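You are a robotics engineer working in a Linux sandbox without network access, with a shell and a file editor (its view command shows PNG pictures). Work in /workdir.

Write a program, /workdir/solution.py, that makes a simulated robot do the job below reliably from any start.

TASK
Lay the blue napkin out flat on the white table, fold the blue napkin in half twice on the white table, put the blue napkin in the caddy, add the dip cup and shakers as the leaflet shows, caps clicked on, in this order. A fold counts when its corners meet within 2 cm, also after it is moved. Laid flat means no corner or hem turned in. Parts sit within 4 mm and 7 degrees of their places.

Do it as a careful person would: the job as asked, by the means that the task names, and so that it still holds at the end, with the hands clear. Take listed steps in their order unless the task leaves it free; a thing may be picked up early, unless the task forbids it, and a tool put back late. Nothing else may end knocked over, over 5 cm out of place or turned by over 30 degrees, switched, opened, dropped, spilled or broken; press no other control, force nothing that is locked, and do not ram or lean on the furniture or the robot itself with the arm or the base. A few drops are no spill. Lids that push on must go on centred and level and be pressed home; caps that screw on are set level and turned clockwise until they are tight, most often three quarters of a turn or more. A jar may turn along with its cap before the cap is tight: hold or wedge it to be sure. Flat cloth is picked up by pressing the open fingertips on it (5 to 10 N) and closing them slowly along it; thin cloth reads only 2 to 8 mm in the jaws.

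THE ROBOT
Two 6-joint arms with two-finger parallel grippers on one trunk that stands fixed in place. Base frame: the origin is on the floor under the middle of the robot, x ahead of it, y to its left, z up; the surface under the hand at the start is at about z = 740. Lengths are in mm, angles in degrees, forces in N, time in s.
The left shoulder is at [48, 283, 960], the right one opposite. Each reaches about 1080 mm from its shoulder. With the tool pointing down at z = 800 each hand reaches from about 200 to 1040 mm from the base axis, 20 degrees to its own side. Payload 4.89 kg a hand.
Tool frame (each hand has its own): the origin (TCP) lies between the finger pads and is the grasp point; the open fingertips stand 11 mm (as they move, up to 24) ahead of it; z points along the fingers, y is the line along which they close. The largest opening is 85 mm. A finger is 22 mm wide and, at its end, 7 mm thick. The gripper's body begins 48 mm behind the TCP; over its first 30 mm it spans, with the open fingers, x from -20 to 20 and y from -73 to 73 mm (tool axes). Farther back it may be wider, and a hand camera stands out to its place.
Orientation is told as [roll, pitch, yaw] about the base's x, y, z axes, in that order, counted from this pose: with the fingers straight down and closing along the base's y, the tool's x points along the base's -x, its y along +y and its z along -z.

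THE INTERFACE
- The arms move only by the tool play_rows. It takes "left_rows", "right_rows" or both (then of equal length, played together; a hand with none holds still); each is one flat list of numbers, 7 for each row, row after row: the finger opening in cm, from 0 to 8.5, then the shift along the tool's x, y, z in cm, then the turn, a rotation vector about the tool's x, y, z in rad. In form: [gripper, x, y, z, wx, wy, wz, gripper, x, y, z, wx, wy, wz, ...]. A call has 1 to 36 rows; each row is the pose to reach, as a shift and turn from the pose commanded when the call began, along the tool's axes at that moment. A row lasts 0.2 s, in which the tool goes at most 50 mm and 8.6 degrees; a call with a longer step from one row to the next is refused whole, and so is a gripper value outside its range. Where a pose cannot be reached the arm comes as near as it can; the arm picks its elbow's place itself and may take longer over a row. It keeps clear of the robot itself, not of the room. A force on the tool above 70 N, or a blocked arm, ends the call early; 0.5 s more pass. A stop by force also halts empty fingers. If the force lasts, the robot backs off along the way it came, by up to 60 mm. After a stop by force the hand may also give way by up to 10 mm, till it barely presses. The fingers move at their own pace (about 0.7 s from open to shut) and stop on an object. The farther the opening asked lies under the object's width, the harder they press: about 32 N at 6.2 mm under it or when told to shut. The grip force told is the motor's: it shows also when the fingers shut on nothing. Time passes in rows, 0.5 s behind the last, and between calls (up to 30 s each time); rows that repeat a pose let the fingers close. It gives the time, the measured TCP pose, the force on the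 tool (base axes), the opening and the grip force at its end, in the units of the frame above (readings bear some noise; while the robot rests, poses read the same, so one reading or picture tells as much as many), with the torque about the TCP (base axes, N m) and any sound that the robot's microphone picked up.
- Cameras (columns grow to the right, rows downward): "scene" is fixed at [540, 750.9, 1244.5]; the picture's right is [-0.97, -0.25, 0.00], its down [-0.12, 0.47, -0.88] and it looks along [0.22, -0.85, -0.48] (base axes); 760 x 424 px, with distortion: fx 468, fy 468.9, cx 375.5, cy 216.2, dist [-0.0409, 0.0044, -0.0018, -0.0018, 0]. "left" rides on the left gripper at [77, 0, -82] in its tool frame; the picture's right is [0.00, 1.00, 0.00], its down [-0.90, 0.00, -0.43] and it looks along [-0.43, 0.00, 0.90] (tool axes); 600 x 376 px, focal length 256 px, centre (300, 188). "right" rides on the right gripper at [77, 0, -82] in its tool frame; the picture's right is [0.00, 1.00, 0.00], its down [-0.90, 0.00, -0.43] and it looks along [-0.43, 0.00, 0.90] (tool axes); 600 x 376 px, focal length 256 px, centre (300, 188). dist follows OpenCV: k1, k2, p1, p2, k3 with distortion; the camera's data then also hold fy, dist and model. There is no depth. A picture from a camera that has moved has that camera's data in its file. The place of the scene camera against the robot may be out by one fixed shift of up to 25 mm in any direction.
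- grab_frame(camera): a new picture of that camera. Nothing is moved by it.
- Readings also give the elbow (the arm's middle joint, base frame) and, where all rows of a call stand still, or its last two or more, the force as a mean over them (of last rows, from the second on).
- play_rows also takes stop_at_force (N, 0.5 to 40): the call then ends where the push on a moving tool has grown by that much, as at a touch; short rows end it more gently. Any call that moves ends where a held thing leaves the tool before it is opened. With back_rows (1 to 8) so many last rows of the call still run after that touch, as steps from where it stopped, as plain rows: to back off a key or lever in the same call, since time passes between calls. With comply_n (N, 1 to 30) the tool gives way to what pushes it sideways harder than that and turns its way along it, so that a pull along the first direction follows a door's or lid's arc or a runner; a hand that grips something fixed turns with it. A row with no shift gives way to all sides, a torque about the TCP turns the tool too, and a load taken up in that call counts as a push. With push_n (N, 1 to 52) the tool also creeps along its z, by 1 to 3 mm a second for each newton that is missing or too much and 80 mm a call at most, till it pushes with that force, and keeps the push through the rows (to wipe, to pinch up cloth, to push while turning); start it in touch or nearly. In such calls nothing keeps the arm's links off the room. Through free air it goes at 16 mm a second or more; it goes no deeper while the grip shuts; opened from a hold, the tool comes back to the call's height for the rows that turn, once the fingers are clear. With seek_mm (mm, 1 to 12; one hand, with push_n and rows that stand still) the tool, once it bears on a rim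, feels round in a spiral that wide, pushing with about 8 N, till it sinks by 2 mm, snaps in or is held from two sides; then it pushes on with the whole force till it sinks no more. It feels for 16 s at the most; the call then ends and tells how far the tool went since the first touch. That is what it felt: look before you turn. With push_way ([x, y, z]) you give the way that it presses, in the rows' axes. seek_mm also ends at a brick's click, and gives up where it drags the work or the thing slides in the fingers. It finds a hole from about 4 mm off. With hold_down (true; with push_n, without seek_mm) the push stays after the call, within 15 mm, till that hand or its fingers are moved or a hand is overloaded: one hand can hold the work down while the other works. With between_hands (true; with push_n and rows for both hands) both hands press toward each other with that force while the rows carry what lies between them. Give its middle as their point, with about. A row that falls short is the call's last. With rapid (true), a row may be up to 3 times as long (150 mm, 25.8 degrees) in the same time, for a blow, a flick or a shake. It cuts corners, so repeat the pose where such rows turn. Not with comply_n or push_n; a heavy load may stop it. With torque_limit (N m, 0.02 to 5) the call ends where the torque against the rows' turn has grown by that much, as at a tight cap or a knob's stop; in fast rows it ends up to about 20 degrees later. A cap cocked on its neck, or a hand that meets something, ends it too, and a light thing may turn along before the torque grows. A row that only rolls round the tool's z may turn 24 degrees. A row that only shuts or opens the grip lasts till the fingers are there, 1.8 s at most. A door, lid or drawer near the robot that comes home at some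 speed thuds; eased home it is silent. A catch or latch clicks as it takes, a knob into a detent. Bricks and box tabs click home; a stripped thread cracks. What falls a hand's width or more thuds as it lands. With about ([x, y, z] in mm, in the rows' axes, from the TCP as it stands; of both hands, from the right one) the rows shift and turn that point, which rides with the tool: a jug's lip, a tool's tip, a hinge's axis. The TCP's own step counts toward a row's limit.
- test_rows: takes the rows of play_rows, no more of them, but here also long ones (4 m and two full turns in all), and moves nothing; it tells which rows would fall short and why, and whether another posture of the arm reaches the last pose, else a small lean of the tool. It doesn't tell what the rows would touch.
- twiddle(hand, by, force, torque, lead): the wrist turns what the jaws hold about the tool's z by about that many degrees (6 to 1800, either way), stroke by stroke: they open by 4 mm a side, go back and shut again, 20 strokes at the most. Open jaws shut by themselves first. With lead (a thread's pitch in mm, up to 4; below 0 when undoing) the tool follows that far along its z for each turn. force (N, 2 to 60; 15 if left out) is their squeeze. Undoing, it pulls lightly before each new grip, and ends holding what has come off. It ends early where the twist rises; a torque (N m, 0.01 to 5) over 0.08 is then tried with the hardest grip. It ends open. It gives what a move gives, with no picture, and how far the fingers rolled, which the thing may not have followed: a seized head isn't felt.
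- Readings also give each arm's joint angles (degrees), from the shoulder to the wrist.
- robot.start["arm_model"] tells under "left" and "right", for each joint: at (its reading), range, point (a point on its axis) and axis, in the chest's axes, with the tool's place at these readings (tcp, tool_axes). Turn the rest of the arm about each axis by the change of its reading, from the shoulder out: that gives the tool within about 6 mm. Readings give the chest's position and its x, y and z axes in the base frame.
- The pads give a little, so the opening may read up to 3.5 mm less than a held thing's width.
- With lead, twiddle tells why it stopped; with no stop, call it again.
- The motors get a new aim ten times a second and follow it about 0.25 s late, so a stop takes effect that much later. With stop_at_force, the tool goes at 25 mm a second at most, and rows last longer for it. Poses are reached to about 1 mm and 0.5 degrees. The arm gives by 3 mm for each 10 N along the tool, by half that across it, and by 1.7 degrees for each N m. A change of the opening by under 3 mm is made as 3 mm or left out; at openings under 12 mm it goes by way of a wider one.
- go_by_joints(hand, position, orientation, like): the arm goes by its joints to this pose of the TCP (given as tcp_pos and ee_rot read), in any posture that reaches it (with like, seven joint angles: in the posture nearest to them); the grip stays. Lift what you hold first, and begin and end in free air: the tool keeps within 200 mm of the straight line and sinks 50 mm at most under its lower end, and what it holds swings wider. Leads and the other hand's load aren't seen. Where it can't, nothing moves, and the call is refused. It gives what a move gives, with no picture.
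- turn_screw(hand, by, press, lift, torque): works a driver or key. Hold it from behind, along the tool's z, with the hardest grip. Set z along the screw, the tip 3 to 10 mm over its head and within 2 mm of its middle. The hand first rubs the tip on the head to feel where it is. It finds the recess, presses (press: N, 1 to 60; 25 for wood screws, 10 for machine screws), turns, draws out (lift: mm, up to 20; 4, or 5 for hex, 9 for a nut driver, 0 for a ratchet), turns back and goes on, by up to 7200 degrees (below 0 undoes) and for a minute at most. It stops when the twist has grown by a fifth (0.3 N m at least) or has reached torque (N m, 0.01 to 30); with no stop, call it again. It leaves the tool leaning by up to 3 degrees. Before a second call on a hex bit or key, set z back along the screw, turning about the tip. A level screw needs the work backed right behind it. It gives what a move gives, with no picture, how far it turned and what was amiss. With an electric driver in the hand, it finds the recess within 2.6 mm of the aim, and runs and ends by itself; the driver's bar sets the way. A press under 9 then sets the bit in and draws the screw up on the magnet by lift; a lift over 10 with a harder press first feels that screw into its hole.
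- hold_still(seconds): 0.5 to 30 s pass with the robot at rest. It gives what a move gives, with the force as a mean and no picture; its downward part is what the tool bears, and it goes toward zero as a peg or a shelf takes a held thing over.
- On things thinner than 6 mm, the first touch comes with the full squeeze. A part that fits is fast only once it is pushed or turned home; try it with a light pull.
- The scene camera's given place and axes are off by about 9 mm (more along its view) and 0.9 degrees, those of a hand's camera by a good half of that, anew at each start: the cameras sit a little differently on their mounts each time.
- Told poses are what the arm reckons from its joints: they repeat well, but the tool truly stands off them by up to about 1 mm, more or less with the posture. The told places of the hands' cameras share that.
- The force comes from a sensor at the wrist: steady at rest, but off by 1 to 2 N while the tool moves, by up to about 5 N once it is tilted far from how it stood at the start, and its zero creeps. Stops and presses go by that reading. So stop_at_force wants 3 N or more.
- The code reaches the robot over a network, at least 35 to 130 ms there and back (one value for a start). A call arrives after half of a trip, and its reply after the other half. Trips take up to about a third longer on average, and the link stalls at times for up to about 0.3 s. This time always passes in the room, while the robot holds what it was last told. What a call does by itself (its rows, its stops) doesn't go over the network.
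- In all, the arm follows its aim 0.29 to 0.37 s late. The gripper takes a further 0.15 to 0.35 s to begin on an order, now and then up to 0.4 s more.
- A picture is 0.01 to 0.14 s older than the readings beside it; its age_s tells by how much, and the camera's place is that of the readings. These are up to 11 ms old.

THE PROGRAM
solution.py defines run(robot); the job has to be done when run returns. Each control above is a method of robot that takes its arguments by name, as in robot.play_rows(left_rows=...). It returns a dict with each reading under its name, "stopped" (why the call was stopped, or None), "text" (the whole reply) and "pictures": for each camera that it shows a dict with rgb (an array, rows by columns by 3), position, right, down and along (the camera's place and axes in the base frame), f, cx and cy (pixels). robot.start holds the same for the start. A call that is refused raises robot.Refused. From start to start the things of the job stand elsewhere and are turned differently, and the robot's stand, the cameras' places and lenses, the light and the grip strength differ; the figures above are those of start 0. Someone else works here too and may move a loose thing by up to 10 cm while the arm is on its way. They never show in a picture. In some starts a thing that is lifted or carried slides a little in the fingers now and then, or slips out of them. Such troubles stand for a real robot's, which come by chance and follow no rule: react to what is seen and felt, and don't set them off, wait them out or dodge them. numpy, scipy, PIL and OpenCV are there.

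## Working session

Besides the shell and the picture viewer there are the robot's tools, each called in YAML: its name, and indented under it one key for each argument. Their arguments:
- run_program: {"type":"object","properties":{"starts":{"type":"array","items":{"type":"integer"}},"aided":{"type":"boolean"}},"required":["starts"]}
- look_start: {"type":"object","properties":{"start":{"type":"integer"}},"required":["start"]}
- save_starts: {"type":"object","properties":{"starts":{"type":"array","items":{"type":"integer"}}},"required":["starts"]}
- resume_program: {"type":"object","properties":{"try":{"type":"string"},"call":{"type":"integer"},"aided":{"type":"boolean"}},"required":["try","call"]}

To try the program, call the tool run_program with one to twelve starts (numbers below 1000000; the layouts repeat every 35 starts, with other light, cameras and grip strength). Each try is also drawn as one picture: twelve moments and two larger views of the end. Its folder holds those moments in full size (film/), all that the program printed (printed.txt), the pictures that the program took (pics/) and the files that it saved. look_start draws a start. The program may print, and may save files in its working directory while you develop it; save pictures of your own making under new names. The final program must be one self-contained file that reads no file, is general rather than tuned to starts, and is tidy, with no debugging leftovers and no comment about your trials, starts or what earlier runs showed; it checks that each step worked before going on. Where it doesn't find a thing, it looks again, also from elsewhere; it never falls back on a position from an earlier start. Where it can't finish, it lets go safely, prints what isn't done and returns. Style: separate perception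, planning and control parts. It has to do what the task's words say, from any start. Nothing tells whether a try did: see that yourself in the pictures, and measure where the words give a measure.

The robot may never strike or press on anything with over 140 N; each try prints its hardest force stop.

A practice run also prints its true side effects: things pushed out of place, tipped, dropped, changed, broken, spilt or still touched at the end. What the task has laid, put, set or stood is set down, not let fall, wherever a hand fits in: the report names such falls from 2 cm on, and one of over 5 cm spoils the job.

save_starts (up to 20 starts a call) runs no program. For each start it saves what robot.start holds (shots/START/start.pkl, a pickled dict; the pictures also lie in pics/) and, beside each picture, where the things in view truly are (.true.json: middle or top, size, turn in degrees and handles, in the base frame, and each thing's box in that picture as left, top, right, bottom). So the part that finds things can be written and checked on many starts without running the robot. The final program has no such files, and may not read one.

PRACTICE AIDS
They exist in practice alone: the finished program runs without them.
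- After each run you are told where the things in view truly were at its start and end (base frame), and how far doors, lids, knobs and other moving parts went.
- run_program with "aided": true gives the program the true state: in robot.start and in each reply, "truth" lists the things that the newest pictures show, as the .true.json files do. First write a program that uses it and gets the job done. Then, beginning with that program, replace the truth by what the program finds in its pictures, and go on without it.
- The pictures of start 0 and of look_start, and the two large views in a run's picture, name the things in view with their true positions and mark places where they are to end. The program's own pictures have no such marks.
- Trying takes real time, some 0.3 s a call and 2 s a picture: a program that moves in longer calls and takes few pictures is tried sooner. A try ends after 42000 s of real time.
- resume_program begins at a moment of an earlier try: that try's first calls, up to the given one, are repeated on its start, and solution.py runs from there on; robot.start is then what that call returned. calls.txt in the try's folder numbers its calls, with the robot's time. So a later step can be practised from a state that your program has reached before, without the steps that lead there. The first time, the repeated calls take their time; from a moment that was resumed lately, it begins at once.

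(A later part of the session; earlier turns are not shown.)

```bash
cd /workdir; ls; ls dev src; wc -l src/*; cat src/a_head.py src/b_perception.py
```

```text
__pycache__
dev
pics
runs
shots
solution.py
src
start0
dev:
a.jpg
b.jpg
build.sh
cal.py
e1.py
e2.py
e3.py
e4.py
e5.py
e6.py
e7.py
f1.py
f10.py
f11.py
f12.py
f2.py
f3.py
f4.py
f5.py
f6.py
f7.py
f8.py
f9.py
fake.py
g1.py
h1.py
leaf.py
leaf2.py
lib.py
m1.py
m2.py
mont.py
mounts.pkl
sheet.py
sheet_left_0.jpg
sheet_left_1.jpg
sheet_left_2.jpg
sheet_right_0.jpg
sheet_right_1.jpg
sheet_right_2.jpg
sheet_scene_0.jpg
sheet_scene_1.jpg
sheet_scene_2.jpg
t.py
t1.py
t2.py
top.py
v1.py
wrap.py

src:
a_head.py
b_perception.py
c_planning.py
d_control.py
e_job.py
  142 src/a_head.py
  384 src/b_perception.py
  270 src/c_planning.py
  508 src/d_control.py
  164 src/e_job.py
 1468 total
"""Lay the napkin flat, fold it twice, put it in the caddy, add the cup and the capped shakers.

Lengths are in mm and angles in degrees, in the robot's base frame.
The parts of this file: geometry, perception, planning, control, the job.
"""
import itertools
from dataclasses import dataclass, replace

import cv2
import numpy as np
from scipy.ndimage import map_coordinates, maximum_filter1d
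from scipy.optimize import least_squares
from scipy.spatial.transform import Rotation

HANDS = ("left", "right")
SIDE = {"left": 1, "right": -1}
OTHER = {"left": "right", "right": "left"}
TABLE_Z = 740.0
OPEN = 85.0

NAPKIN_SIDE = 333.0

CADDY_HALF = np.array([140.0, 108.0])
CADDY_TOP = TABLE_Z + 27
TRAY_MIDDLE = (-32.0, 0.0)
TRAY_HALF = 102.0
TRAY_FLOOR = TABLE_Z + 5
WELL_FLOOR = TABLE_Z + 8

CUP, SALT, PEPPER, CAP = "dip cup", "salt shaker", "pepper shaker", "shaker cap"
KINDS = (CUP, SALT, PEPPER, CAP, CAP)
HEIGHT = {CUP: 44.0, SALT: 70.0, PEPPER: 70.0, CAP: 16.0}
PART_RADIUS = 20.0
CAP_FOOT = WELL_FLOOR + 60

# The leaflet's order and places, in the caddy's frame (x towards the wells).
WELLS = {CUP: (108.0, 0.0), SALT: (108.0, 74.0), PEPPER: (108.0, -74.0)}


class Setback(Exception):
    """A step did not work; it can be tried again after a new look."""


class GiveUp(Exception):
    """The job cannot be finished."""


# --------------------------------------------------------------------------------------
# Geometry
# --------------------------------------------------------------------------------------

def vec(*numbers):
    return np.array(numbers, float)


def norm(v):
    return np.linalg.norm(v, axis=-1)


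def unit(v):
    return v / np.maximum(norm(v), 1e-9)[..., None]


def left_of(v):
    return np.stack([-v[..., 1], v[..., 0]], -1)


def heading(degrees):
    angle = np.radians(degrees)
    return np.stack([np.cos(angle), np.sin(angle)], -1)


def at_height(xy, z):
    xy = np.asarray(xy, float)
    return np.concatenate([xy, np.broadcast_to(z, xy.shape[:-1])[..., None]], -1)


def turn(rotation_vector):
    return Rotation.from_rotvec(np.radians(rotation_vector)).as_matrix()


FINGERS_DOWN = np.diag([-1.0, 1.0, -1.0])


@dataclass(frozen=True)
class Pose:
    """A hand's pose: turned by yaw about the vertical, then tilted about a level axis."""

    xy: np.ndarray
    z: float
    yaw: float = 0.0
    opening: float = OPEN
    tilt: np.ndarray = (0.0, 0.0)

    @classmethod
    def from_numbers(cls, n):
        return cls(n[:2], n[2], n[3], n[4], n[5:])

    def numbers(self):
        return vec(*self.xy, self.z, self.yaw, self.opening, *self.tilt)

    def position(self):
        return vec(*self.xy, self.z)

    def axes(self):
        return turn([*self.tilt, 0]) @ turn([0, 0, self.yaw]) @ FINGERS_DOWN

    def but(self, **changes):
        return replace(self, **changes)

    def raised(self, by):
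        return self.but(z=self.z + by)


@dataclass
class Caddy:
    middle: np.ndarray
    angle: float

    def to_base(self, local):
        local, ahead = np.asarray(local, float), heading(self.angle)
        return self.middle + local[..., :1] * ahead + local[..., 1:] * left_of(ahead)

    def to_local(self, xy):
        ahead = heading(self.angle)
        return (xy - self.middle) @ np.stack([ahead, left_of(ahead)], 1)

    def distance(self, xy):
        return norm(np.maximum(abs(self.to_local(xy)) - CADDY_HALF, 0))


@dataclass(eq=False)
class Part:
    kind: str
    xy: np.ndarray
    foot: float = TABLE_Z

    @property
    def top(self):
        return self.foot + HEIGHT[self.kind]


# --------------------------------------------------------------------------------------
# Perception
# --------------------------------------------------------------------------------------

OPEN_FINGER = np.array([(0, 376), (0, 335), (110, 285), (162, 222), (222, 222), (222, 305),
                        (170, 376)])


class Area:
    """A level grid; its rows run along x and its columns along y."""

    def __init__(self, low, high, step=1.0):
        self.low, self.step = vec(*low), step
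        axes = [np.arange(a, b, step) for a, b in zip(low, high)]
        self.cells = np.stack(np.meshgrid(*axes, indexing="ij"), -1)

    def place(self, index):
        return self.low + np.asarray(index, float) * self.step

    def read(self, image, xy):
        index = (xy - self.low) / self.step
        return map_coordinates(image, [index[..., 0], index[..., 1]], order=1)


class View:
    """A hand camera's picture. The mount (shift, turn) corrects the camera's told pose."""

    def __init__(self, hand, picture, mount):
        self.hand = hand
        self.rgb = white_balanced(picture["rgb"].astype(np.float32))
        self.grey = self.rgb.mean(2)
        self.focal = picture["f"]
        self.centre = vec(picture["cx"], picture["cy"])
        self.told_position = vec(*picture["position"])
        self.told_axes = np.array([picture[k] for k in ("right", "down", "along")], float).T
        self.clear = np.zeros(self.grey.shape, np.float32)
        self.clear[3:-24, 3:-3] = 1
        mirrored = OPEN_FINGER * [-1, 1] + [self.grey.shape[1], 0]
        cv2.fillPoly(self.clear, [OPEN_FINGER, mirrored], 0)
        self.remount(mount)

    def remount(self, mount):
        self.position = self.told_position + self.told_axes @ mount[:3]
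        self.axes = self.told_axes @ turn(mount[3:])

    def project(self, points):
        local = (points - self.position) @ self.axes
        return self.centre + self.focal * local[..., :2] / np.maximum(local[..., 2:], 1)

    def from_above(self, area, z):
        """The picture laid on the area at height z, and how well each cell is seen (0: not)."""
        pixels = self.project(at_height(area.cells, z)).astype(np.float32)
        rgb = cv2.remap(self.rgb, pixels, None, cv2.INTER_CUBIC, borderMode=cv2.BORDER_REPLICATE)
        seen = cv2.remap(self.clear, pixels, None, cv2.INTER_NEAREST)
        height = self.position[2] - z
        distance = np.hypot(norm(area.cells - self.position[:2]), height)
        return np.maximum(rgb, 0), seen * (200 * height / distance ** 2) ** 4


def read_picture(image, pixels):
    return map_coordinates(image, [pixels[..., 1], pixels[..., 0]], order=1)


def blur(image, sigma):
    return cv2.GaussianBlur(image.astype(np.float32), (0, 0), sigma)


def disc(diameter):
    return cv2.getStructuringElement(cv2.MORPH_ELLIPSE, (diameter, diameter))


def brightness(rgb):
    return np.log(rgb.mean(2) + 15)


def blueness(rgb):
    return (rgb[..., 2] - rgb[..., 0]) / (rgb.sum(2) + 30)


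def greenness(rgb):
    return (2 * rgb[..., 1] - rgb[..., 0] - rgb[..., 2]) / (rgb.sum(2) + 30)


def white_balanced(rgb):
    """The picture with its bright, nearly colourless parts (the table) made grey."""
    pale = (abs(blueness(rgb)) < 0.08) & (rgb.mean(2) >= np.median(rgb.mean(2)))
    tint = np.median(rgb[pale], 0) if pale.sum() > 2000 else np.ones(3, np.float32)
    return rgb * (tint.mean() / tint)


def edge_field(image, area, faint):
    """The direction of the image's slope, fading out where it is under `faint` per mm."""
    slope = np.stack(np.gradient(blur(image, max(0.7, 0.6 / area.step)), area.step), -1)
    return slope / np.sqrt((slope ** 2).sum(-1, keepdims=True) + faint ** 2)


def pattern_mean(image, area, offsets, weights):
    """For each cell, the weighted mean of the image at the given offsets from it."""
    offsets = offsets / area.step
    reach = int(abs(offsets).max()) + 2
    kernel = np.zeros((2 * reach + 1, 2 * reach + 1), np.float32)
    for corner in itertools.product((0, 1), repeat=2):
        index = np.floor(offsets).astype(int) + corner
        share = np.prod(1 - abs(offsets - index), axis=1)
        np.add.at(kernel, tuple((index + reach).T), share * weights / len(offsets))
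    return cv2.filter2D(image.astype(np.float32), -1, kernel)


def contour_match(field, area, offsets, normals):
    """For each cell, how well the edges follow a contour set there (-1 to 1)."""
    return sum(pattern_mean(field[..., k], area, offsets, normals[:, k]) for k in (0, 1))


RING = heading(np.arange(0, 360, 3.0))


def ring_match(field, area, radius):
    return contour_match(field, area, RING * radius, RING)


def ring_mean(image, area, radius, weights=1.0):
    return pattern_mean(image, area, RING * radius, weights)


def caddy_contour(caddy, per_side):
    """Points along the caddy's four sides, with their outward normals."""
    along = np.linspace(-0.9, 0.9, per_side)[:, None]
    normals = heading(np.arange(4) * 90.0)
    local = np.vstack([(n + along * left_of(n)) * CADDY_HALF for n in normals])
    normals = np.repeat(heading(np.arange(4) * 90.0 + caddy.angle), per_side, 0)
    return caddy.to_base(local), normals


def find_caddy(view):
    """The caddy's rough place, as the dark rectangle of its size; None if it isn't in view."""
    area = Area(view.position[:2] - (350, 500), view.position[:2] + (450, 500), 4.0)
    rgb, seen = view.from_above(area, CADDY_TOP - 5)
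    field = edge_field(brightness(rgb), area, 0.02) * (seen > 0)[..., None]
    found, best = None, 0.55
    for angle in range(-88, 90, 4):
        score = contour_match(field, area, *caddy_contour(Caddy(vec(0, 0), angle), 60))
        if score.max() > best:
            best = score.max()
            found = Caddy(area.place(np.unravel_index(score.argmax(), score.shape)), angle)
    return found


def caddy_silhouette(view, caddy):
    xy, normals = caddy_contour(caddy, 30)
    faces_camera = ((view.position[:2] - xy) * normals).sum(1) > 0
    return at_height(xy, np.where(faces_camera, TABLE_Z, CADDY_TOP)), at_height(normals, 0.0)


def trace_caddy(view, caddy, reach):
    """Dark-to-bright edges within `reach` pixels of the caddy's expected silhouette."""
    points, normals = caddy_silhouette(view, caddy)
    pixels = view.project(points)
    along = unit(view.project(points + np.cross(normals, [0, 0, 1])) - pixels)
    across = left_of(along)
    across *= np.sign(((view.project(points + normals) - pixels) * across).sum(1))[:, None]
    steps = np.arange(-reach, reach + 0.1, 0.25)
    line = pixels[:, None] + steps[:, None] * across[:, None]
    grey = blur(view.grey, 0.6)
    profile = np.mean([read_picture(grey, line + k * along[:, None]) for k in (-1, 0, 1)], 0)
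    rise = profile[:, 4:] - profile[:, :-4]
    peak, height = rise.argmax(1), rise.max(1)
    weight = np.maximum(rise - 0.6 * height[:, None], 0)
    weight *= abs(np.arange(rise.shape[1]) - peak[:, None]) < 7
    offset = (weight * steps[2:-2]).sum(1) / (weight.sum(1) + 1e-9)
    visible = read_picture(view.clear, line).min(1) > 0.9
    good = visible & (height > 6) & (peak > 0) & (peak < rise.shape[1] - 1)
    return good, (pixels + offset[:, None] * across)[good], across[good], visible.sum()


def fit_caddy(views, caddy, mounts, calibrate=()):
    """Fit the caddy's place, and the mounts of the hands in `calibrate`, to its silhouettes.

    Returns the caddy and the mounts, or None if too little of the silhouettes agrees.
    """
    def unpack(x):
        fitted = {**mounts, **dict(zip(calibrate, x[4:].reshape(-1, 6)))}
        for view in views:
            view.remount(fitted[view.hand])
        return Caddy(x[:2], x[2]), fitted

    def misfit(x, edges):
        model, _ = unpack(x)
        gaps = [((view.project(caddy_silhouette(view, model)[0][good]) - found) * across).sum(1)
                for view, (good, found, across, _) in zip(views, edges)]
        return np.concatenate([np.concatenate(gaps) + x[3], x[3:] * stiffness])

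    stiffness = np.concatenate([[1.0]] + [[0.1] * 3 + [1.0] * 3] * len(calibrate))
    x = np.concatenate([caddy.middle, [caddy.angle, 0]] + [mounts[hand] for hand in calibrate])
    for reach in (16, 10, 5, 3, 2):
        edges = [trace_caddy(view, unpack(x)[0], reach) for view in views]
        x = least_squares(misfit, x, loss="cauchy", f_scale=reach / 6, args=(edges,)).x
    agreeing = (abs(misfit(x, edges)) < 1).sum()
    if agreeing < max(0.6 * sum(edge[3] for edge in edges), 35 * len(views)):
        return None
    return unpack(x)


def find_table_edge(views, low, high, axis):
    """Where the innermost long straight edge crosses `axis` (0: the front, 1: the left end)."""
    area = Area(low, high)
    total, weight = 0, 0
    for view in views:
        rgb, seen = view.from_above(area, TABLE_Z)
        seen = cv2.erode((seen > 0).astype(np.uint8), disc(9))
        slope = edge_field(brightness(rgb), area, 0.01)[..., axis]
        total = total + (slope * seen).sum(1 - axis)
        weight = weight + seen.sum(1 - axis)
    strength = abs(total) / np.maximum(weight, 120)
    peaks = np.flatnonzero((strength == maximum_filter1d(strength, 9)) & (strength > 0.6))
    if len(peaks) == 0:
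        return None
    return low[axis] + (peaks[0] if axis else peaks[-1])


def hole_crown(light, area):
    """How clearly each cell is the middle one of a cap's nine holes."""
    spots = blur(light, 1.8 / area.step) - blur(light, 0.7 / area.step)

    def shifted(offset):
        move = np.hstack([np.eye(2), -offset[::-1, None] / area.step])
        return cv2.warpAffine(spots, move, spots.shape[::-1])

    crown = np.array([shifted(7.8 * way) for way in heading(np.arange(48) * 7.5)])
    best = 0
    for phase in range(6):
        holes = np.sort(np.concatenate([crown[phase::6], spots[None]]), 0)
        between = np.maximum(crown[(phase + 3) % 6::6].mean(0), 0)
        best = np.maximum(best, (holes[1] - between) / (abs(holes[4:]).mean(0) + 0.012))
    return best


def part_score(view, area, kind, foot):
    """How much each cell looks like the middle of such an upright part, and how well it's seen."""
    top = foot + HEIGHT[kind]
    rgb, seen = view.from_above(area, top)
    light, green = brightness(rgb), greenness(rgb)
    darkness = ring_mean(light, area, 34) - ring_mean(light, area, 12)
    if kind == CUP:
        edges = edge_field(green, area, 0.015)
        score = (ring_match(edges, area, 16.8) - ring_match(edges, area, 20.0)) / 1.5
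    elif kind == SALT:
        edges = edge_field(light, area, 0.012)
        score = (ring_match(edges, area, 11.8) - ring_match(edges, area, 14.5)) / 1.2
        score *= np.clip(2 - darkness / 0.3, 0, 1)
    elif kind == PEPPER:
        edges = edge_field(brightness(view.from_above(area, top - 12)[0]), area, 0.03)
        score = ring_match(edges, area, 19.5) * np.clip(darkness / 0.6, 0, 1) / 0.85
    else:
        score = hole_crown(light, area) / 0.5
    if kind != CUP:
        score *= np.clip(2 - ring_mean(green, area, 17) / 0.025, 0, 1)
    score *= np.clip(2 - abs(ring_mean(blueness(rgb), area, 8)) / 0.08, 0, 1)
    return score, seen * cv2.erode((seen > 0).astype(np.uint8), disc(2 * int(14 / area.step) + 1))


def part_map(views, area, kind, foot):
    scores, weights = zip(*(part_score(view, area, kind, foot) for view in views))
    scores = np.array([blur(cv2.dilate(score, disc(5)), 1.0) for score in scores])
    return (scores * weights).sum(0) / (np.sum(weights, 0) + 1e-4)


def find_parts(views, area, kinds):
    """The best matches for the wanted kinds, among upright parts on the table."""
    maps = {kind: part_map(views, area, kind, TABLE_Z) for kind in HEIGHT}
    wanted, parts = list(kinds), []
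    while wanted:
        kind = max(maps, key=lambda k: maps[k].max())
        if maps[kind].max() < 0.66:
            break
        xy = area.place(np.unravel_index(maps[kind].argmax(), maps[kind].shape))
        if kind in wanted:
            wanted.remove(kind)
            parts.append(Part(kind, xy))
        for score in maps.values():
            score[norm(area.cells - xy) < 1.7 * PART_RADIUS] = 0
        if kind not in wanted:
            maps[kind][:] = 0
    return parts


def pinpoint(view, part, within):
    """The part's exact place in a close view, or None if it isn't near where it should be."""
    area = Area(part.xy - within - 40, part.xy + within + 40, 0.5)
    score, seen = part_score(view, area, part.kind, part.foot)
    score *= (seen > 0) & (norm(area.cells - part.xy) < within)
    if score.max() < 0.82:
        return None
    near = norm(area.cells - area.place(np.unravel_index(score.argmax(), score.shape))) < 3
    return np.average(area.cells[near], 0, np.maximum(score[near] - 0.7 * score.max(), 0))


class Napkin:
    """The napkin's footprint on the table."""

    def __init__(self, area, mask, light):
        self.area, self.light = area, light
        contour = max(cv2.findContours(mask, cv2.RETR_EXTERNAL, cv2.CHAIN_APPROX_NONE)[0],
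                      key=cv2.contourArea)
        self.outline = area.place(contour[:, 0, ::-1])
        if cv2.contourArea(self.outline.astype(np.float32), True) < 0:
            self.outline = self.outline[::-1]
        self.cover = cv2.contourArea(contour)
        outside = cv2.drawContours(np.ones_like(mask), [contour], 0, 0, cv2.FILLED)
        self.gap = cv2.distanceTransform(outside, cv2.DIST_L2, 3)
        middle, size, angle = cv2.minAreaRect(self.outline.astype(np.float32))
        quarter_turns = round(angle / 90)
        self.middle = vec(*middle)
        self.size = vec(*size)[::-1] if quarter_turns % 2 else vec(*size)
        self.ahead = heading(angle - 90 * quarter_turns)
        self.left = left_of(self.ahead)

    def distance(self, xy):
        inside = np.clip(xy, self.area.cells[0, 0], self.area.cells[-1, -1])
        return self.area.read(self.gap, inside) + norm(xy - inside)

    def corners(self):
        """Near right, far right, far left, near left."""
        ways = [a * self.ahead + b * self.left for a, b in ((-1, -1), (1, -1), (1, 1), (-1, 1))]
        return np.array([self.outline[np.argmax(self.outline @ way)] for way in ways])

    def sides(self):
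        corners = self.corners()
        return norm(np.roll(corners, -1, 0) - corners)

    def edge_point(self, near, outward):
        """Where the outline crosses the line through `near`, on its `outward` side."""
        offsets = self.outline - near
        crossing = (abs(offsets @ left_of(outward)) < 10) & (abs(offsets @ outward) < 60)
        return near + outward * np.median(offsets[crossing] @ outward) if crossing.any() else near

    def inward(self, tip):
        return unit(self.outline[norm(self.outline - tip) < 30].mean(0) - tip)

    def fills_rectangle(self, length, width, slack):
        return (np.all(abs(self.size - (length, width)) < slack)
                and self.cover > (length - slack) * (width - slack))

    def is_flat(self):
        return (self.sides().min() > NAPKIN_SIDE - 13
                and self.cover > 0.97 * NAPKIN_SIDE ** 2 and self.size.max() < NAPKIN_SIDE + 25)

    def follows_pattern(self, start, end):
        """How well the check pattern just inside this edge is lined up with it (-1 to 1)."""
        along = unit(end - start)
        strip = (start + np.arange(15, norm(end - start) - 15)[:, None, None] * along
                 + np.arange(8, 45)[:, None] * left_of(along))
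        dx, dy = np.gradient(blur(self.area.read(self.light, strip), 1.2))
        slope = dx + 1j * dy
        return (np.cos(4 * np.angle(slope)) * abs(slope) ** 2).sum() / (abs(slope) ** 2).sum()

    def hems(self):
        """Long straight edges that run with the pattern, as (start, end), anticlockwise."""
        simple = cv2.approxPolyDP(self.outline.astype(np.float32), 2.5, True)[:, 0].astype(float)
        hems = []
        for first, count in itertools.product(range(len(simple)), range(1, len(simple) - 1)):
            chain = simple[(first + np.arange(count + 1)) % len(simple)]
            start, end = chain[0], chain[-1]
            bow = abs((chain - start) @ left_of(unit(end - start))).max()
            if 215 < norm(end - start) < NAPKIN_SIDE + 15 and bow < 9:
                hems.append((start, end))
        return [hem for hem in hems if self.follows_pattern(*hem) > 0.45]


def find_napkin(views, area, z=TABLE_Z + 2):
    """The largest blue patch that all the views agree on, or None."""
    pictures, weights = map(np.array, zip(*(view.from_above(area, z) for view in views)))
    blue = np.array([blur(blueness(rgb), 1.0) for rgb in pictures])
    blue = np.where(weights > 0, blue, np.inf).min(0)
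    blue[np.isinf(blue)] = 0
    core = cv2.morphologyEx((blue > 0.13).astype(np.uint8), cv2.MORPH_CLOSE, disc(15))
    core = cv2.morphologyEx(core, cv2.MORPH_OPEN, disc(5))
    if core.sum() < 4000:
        return None
    mask = core | (cv2.dilate(core, disc(11)) & (blue > 0.065))
    mask = cv2.morphologyEx(mask, cv2.MORPH_OPEN, disc(3))
    light = np.take_along_axis(pictures[..., 0], weights.argmax(0)[None], 0)[0]
    return Napkin(area, mask, light)
```

```bash
cd /workdir; cat src/c_planning.py
```

```text
# --------------------------------------------------------------------------------------
# Planning
# --------------------------------------------------------------------------------------

ARM_BASE = {hand: vec(60, 420 * SIDE[hand], 960) for hand in HANDS}
REST = {hand: Pose(vec(420, 430 * SIDE[hand]), 1020) for hand in HANDS}
CAMERA = vec(77, 0, -82)
FINGERTIP = 22.0
TRAVEL_Z = 890.0

GRIP_HEIGHT = {CUP: 45.0, SALT: 48.0, PEPPER: 48.0, CAP: 24.5}
AROUND_PART = 58.0
ON_PART = 34.0
SEATING_YAW = 90.0

PINCH_Z = TABLE_Z + 32
PINCH_WIDTH = 40.0
HEM_DEPTH = 13.0
HEM_INSET = 45.0
NAPKIN_MARGIN = 10.0


@dataclass
class Pinch:
    """Press the open fingers on the cloth, move by `slide`, then shut while moving by `shift`."""

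    pose: Pose
    slide: np.ndarray = (0.0, 0.0)
    shift: np.ndarray = (0.0, 0.0)


@dataclass
class Table:
    front: float
    left_end: float
    work_y: float

    @property
    def back(self):
        """The far side of the strip in which the napkin is worked."""
        return self.front + NAPKIN_MARGIN + NAPKIN_SIDE

    def spot(self, depth, aside=0.0):
        return vec(self.front + depth, self.work_y + aside)

    def is_in_the_way(self, part):
        return part.xy[1] < self.work_y + 290


def within_reach(hand, pose):
    """Whether the upper arm and forearm together span the way to the wrist."""
    pointing = pose.axes()[:, 2]
    wrist = pose.position() - 242 * pointing - ARM_BASE[hand]
    swing = np.arctan2(wrist[1], wrist[0]) + SIDE[hand] * np.arcsin(127 / max(norm(wrist[:2]), 127))
    outward = heading(np.degrees(swing))
    wrist = wrist - 100 * unit(np.cross(pointing, at_height(left_of(outward), 0.0)))
    return np.hypot(wrist[:2] @ outward, wrist[2]) < 806


def made_reachable(hand, pose):
    """The pose, leant away from the shoulder and then drawn in, no more than is needed."""
    outward = unit(pose.xy - ARM_BASE[hand][:2])
    for step in range(80):
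        candidate = pose.but(tilt=pose.tilt - left_of(outward) * 2 * min(step, 18),
                             xy=pose.xy - outward * 10 * max(step - 18, 0))
        if within_reach(hand, candidate):
            break
    return candidate


def nearer_hand(xy):
    return "left" if xy[1] > 0 else "right"


def viewing_pose(xy, distance, slant, yaw=0.0):
    """A pose whose camera sees this spot of the table clear of the fingers."""
    ahead = heading(yaw)
    pose = Pose(xy, TABLE_Z, yaw, tilt=left_of(ahead) * (15.5 - slant))
    down, forward = heading(slant)
    position = pose.position() - distance * at_height(ahead * forward, -down) - pose.axes() @ CAMERA
    return pose.but(xy=position[:2], z=position[2])


def closing_along(direction, preferred=0.0):
    """The yaw nearest to the preferred one at which the fingers close along this direction."""
    yaw = np.degrees(np.arctan2(direction[1], direction[0])) - 90
    return (yaw - preferred + 90) % 180 - 90 + preferred


def hand_frame(offsets, yaw):
    """Distances across the fingers and along their closing line."""
    return abs(offsets @ np.stack([heading(yaw), left_of(heading(yaw))], 1))


def finger_room(scene, part, xy, yaw):
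    """The gap round the open hand, were it to grip the part at this spot."""
    grip_z = part.foot + GRIP_HEIGHT[part.kind]
    boxes = ((grip_z - FINGERTIP, (11, AROUND_PART / 2 + 10)), (grip_z + 8, (20, 68)))
    gaps = [norm(np.maximum(hand_frame(other.xy - xy, yaw) - half, 0)) - PART_RADIUS
            for other in scene.parts if other is not part
            for bottom, half in boxes if other.top > bottom - 5]
    tips = xy + np.array([a * 11 * heading(yaw) + b * left_of(heading(yaw))
                          for a in (-1, 0, 1) for b in (-37, -25, 25, 37)])
    if part.foot < TRAY_FLOOR:
        gaps.append(scene.caddy.distance(tips).min())
    if scene.napkin:
        gaps.append(scene.napkin.distance(tips).min())
    return min(gaps + [30.0])


def plan_grip_yaw(scene, part):
    """The yaw with most room for the fingers, or None if the part is hemmed in."""
    yaw = max(range(-90, 91, 5), key=lambda a: finger_room(scene, part, part.xy, a) - abs(a) / 30)
    return yaw if finger_room(scene, part, part.xy, yaw) > 2 else None


def can_pick(hand, xy):
    return within_reach(hand, Pose(xy, TRAVEL_Z))


def plan_free_spot(scene, part, yaw, spots, liked):
    """The spot with most room round it; among roomy ones, the nearest to the liked one."""
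    def room(xy):
        gaps = [norm(other.xy - xy) for other in scene.parts if other is not part]
        gaps.append(scene.napkin.distance(xy[None])[0] + 25 if scene.napkin else np.inf)
        return min(gaps + [95, 55 + 4 * finger_room(scene, part, xy, yaw)])

    return max(spots, key=lambda xy: room(xy) - 0.02 * norm(xy - liked))


def plan_parking(scene, part, yaw):
    table = scene.table
    spots = Area((table.front + 45, table.work_y + 325), (table.front + 400, table.left_end - 38), 12)
    reached = [xy for xy in spots.cells.reshape(-1, 2) if can_pick("left", xy)]
    return plan_free_spot(scene, part, yaw, reached, part.xy)


def plan_relay(scene, part, yaw):
    """A spot that both hands reach."""
    table = scene.table
    spots = Area(table.spot(110, -130), table.spot(230, 130), 20).cells.reshape(-1, 2)
    reached = [xy for xy in spots if all(can_pick(hand, xy) for hand in HANDS)]
    return plan_free_spot(scene, part, yaw, reached, table.spot(170, -80))


def clear_height(scene, part, points, yaw):
    """The lowest height at which the carried part's foot and the hand pass these points."""
    height = np.where(scene.caddy.distance(points) < 45, CADDY_TOP, TABLE_Z)
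    if scene.napkin:
        near = scene.napkin.distance(points) < 35
        height = np.maximum(height, np.where(near, TABLE_Z + 58, TABLE_Z))
    for other in scene.parts:
        if other is not part:
            local = hand_frame(points - other.xy, yaw)
            for half, below in (((42, 56), 0), ((48, 88), GRIP_HEIGHT[part.kind] + 8)):
                near = (local < half).all(-1)
                height = np.maximum(height, np.where(near, other.top - below, TABLE_Z))
    return height + 13


def plan_carry(scene, part, hand, goal, yaw):
    """A low way to the goal, round things rather than over them: points and foot heights."""
    def way(via):
        corners = (part.xy, via, goal)
        points = np.vstack([np.linspace(a, b, int(norm(b - a) / 20) + 2)[:-1]
                            for a, b in zip(corners, corners[1:])] + [goal])
        return points, maximum_filter1d(clear_height(scene, part, points, yaw), 3)

    table = scene.table
    low, high = np.minimum(part.xy, goal) - 120, np.maximum(part.xy, goal) + 120
    low[0], high[0] = table.front + 35, table.back - 50
    high[1] = min(high[1], table.left_end - 35)
    vias = [xy for xy in Area(low, high, 35).cells.reshape(-1, 2) if can_pick(hand, xy)]
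    return min(map(way, [(part.xy + goal) / 2] + vias), key=lambda w: (w[1] - TABLE_Z + 10).sum())


def can_pinch(scene, hand, pose):
    """Whether the fingers land on the table there, with the hand clear of everything else."""
    table = scene.table
    ahead, aside = abs(heading(pose.yaw))
    tips, body = 11 * ahead + 27 * aside, 20 * ahead + 73 * aside
    x, y = pose.xy
    before_leaflet = (x + tips < table.back + 12 and x + body < table.back + 42
                      or y > table.work_y + 200)
    return (x - tips > table.front - 6 and before_leaflet
            and within_reach(hand, pose.raised(30))
            and scene.caddy.distance(pose.xy) > 30
            and all(norm(part.xy - pose.xy) > 65 for part in scene.parts))


def tip_pinch(napkin, tip):
    inward = napkin.inward(tip)
    return Pose(tip + 12 * inward, PINCH_Z + 4, closing_along(inward), 36)


def plan_tip_pinch(scene, hand, merit, avoid=()):
    """The pinch at the outline's point of highest merit that the hand can get at, or None."""
    napkin = scene.napkin
    for tip in napkin.outline[np.argsort(-merit)][::3]:
        if all(norm(tip - spot) > 50 for spot in avoid):
            pose = tip_pinch(napkin, tip)
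            if can_pinch(scene, hand, pose):
                return Pinch(pose)
    return None


def side_corner_merit(napkin, held):
    """For a napkin dragged out from one point: how far each outline point stands out sideways."""
    reach = norm(napkin.outline - held)
    trailing = napkin.outline[reach.argmax()]
    sideways = abs((napkin.outline - trailing) @ left_of(unit(held - trailing)))
    return sideways - 5 * np.maximum(240 - reach, 0)


def plan_hem_pinches(scene):
    """Two-handed pinches on the napkin's straight hems; long ones facing the robot come first."""
    napkin, plans = scene.napkin, []
    for start, end in napkin.hems():
        length, along = norm(end - start), unit(end - start)
        inward = left_of(along)
        inset = np.clip((length - 175) / 2 - PINCH_WIDTH / 2, 0, HEM_INSET)
        ends = [(start + inset * along, along), (end - inset * along, -along)]
        for order in (ends, ends[::-1]):
            across = unit(order[0][0] - order[1][0])
            yaw = np.degrees(np.arctan2(-across[0], across[1]))
            pinches = {hand: Pinch(Pose(napkin.edge_point(xy, -inward) + HEM_DEPTH * inward,
                                        PINCH_Z, yaw, PINCH_WIDTH),
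                                   shift=way * (PINCH_WIDTH / 2 - 2))
                       for hand, (xy, way) in zip(HANDS, order)}
            if abs(yaw) < 105 and all(can_pinch(scene, h, p.pose) for h, p in pinches.items()):
                plans.append((length + 45 * inward[0], pinches))
    return [pinches for _, pinches in sorted(plans, key=lambda plan: -plan[0])]


def plan_first_fold(scene):
    """Pinches on the middles of the near and far hems, and the side to which the fold is laid."""
    napkin = scene.napkin
    near_right, far_right, far_left, near_left = napkin.corners()
    far_hand = nearer_hand(vec(0, scene.table.work_y))
    pinches = {}
    for hand, right, left, sign in ((OTHER[far_hand], near_right, near_left, -1),
                                    (far_hand, far_right, far_left, 1)):
        outward = sign * napkin.ahead
        xy = napkin.edge_point((right + left) / 2, outward) - HEM_DEPTH * outward
        pinches[hand] = Pinch(Pose(xy, PINCH_Z, closing_along(napkin.left), PINCH_WIDTH))
    return pinches, -SIDE[far_hand]


def plan_second_fold(napkin, crease_side):
    """Pinches on the middles of the crease and of the open side, whose two layers are shoved up."""
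    pinches = {}
    for hand in HANDS:
        outward = SIDE[hand] * napkin.left
        edge = napkin.edge_point(napkin.middle + outward * napkin.size[1] / 2, outward)
        pose = Pose(edge, PINCH_Z, closing_along(napkin.ahead, -90 * SIDE[hand]), PINCH_WIDTH)
        if SIDE[hand] == crease_side:
            pinches[hand] = Pinch(pose.but(xy=edge - 10 * outward))
        else:
            pinches[hand] = Pinch(pose.but(xy=edge + 4 * outward), slide=-14 * outward)
    return pinches


def plan_scoop(napkin, floor):
    """A pinch across the far edge that takes all layers: the outer finger sweeps them inward."""
    edge = napkin.edge_point(napkin.middle + napkin.ahead * napkin.size[0] / 2, napkin.ahead)
    pose = Pose(edge - 2 * napkin.ahead, PINCH_Z + floor - TABLE_Z,
                closing_along(napkin.ahead, 90), 32, 3 * napkin.left)
    return Pinch(pose, shift=-14 * napkin.ahead)
```

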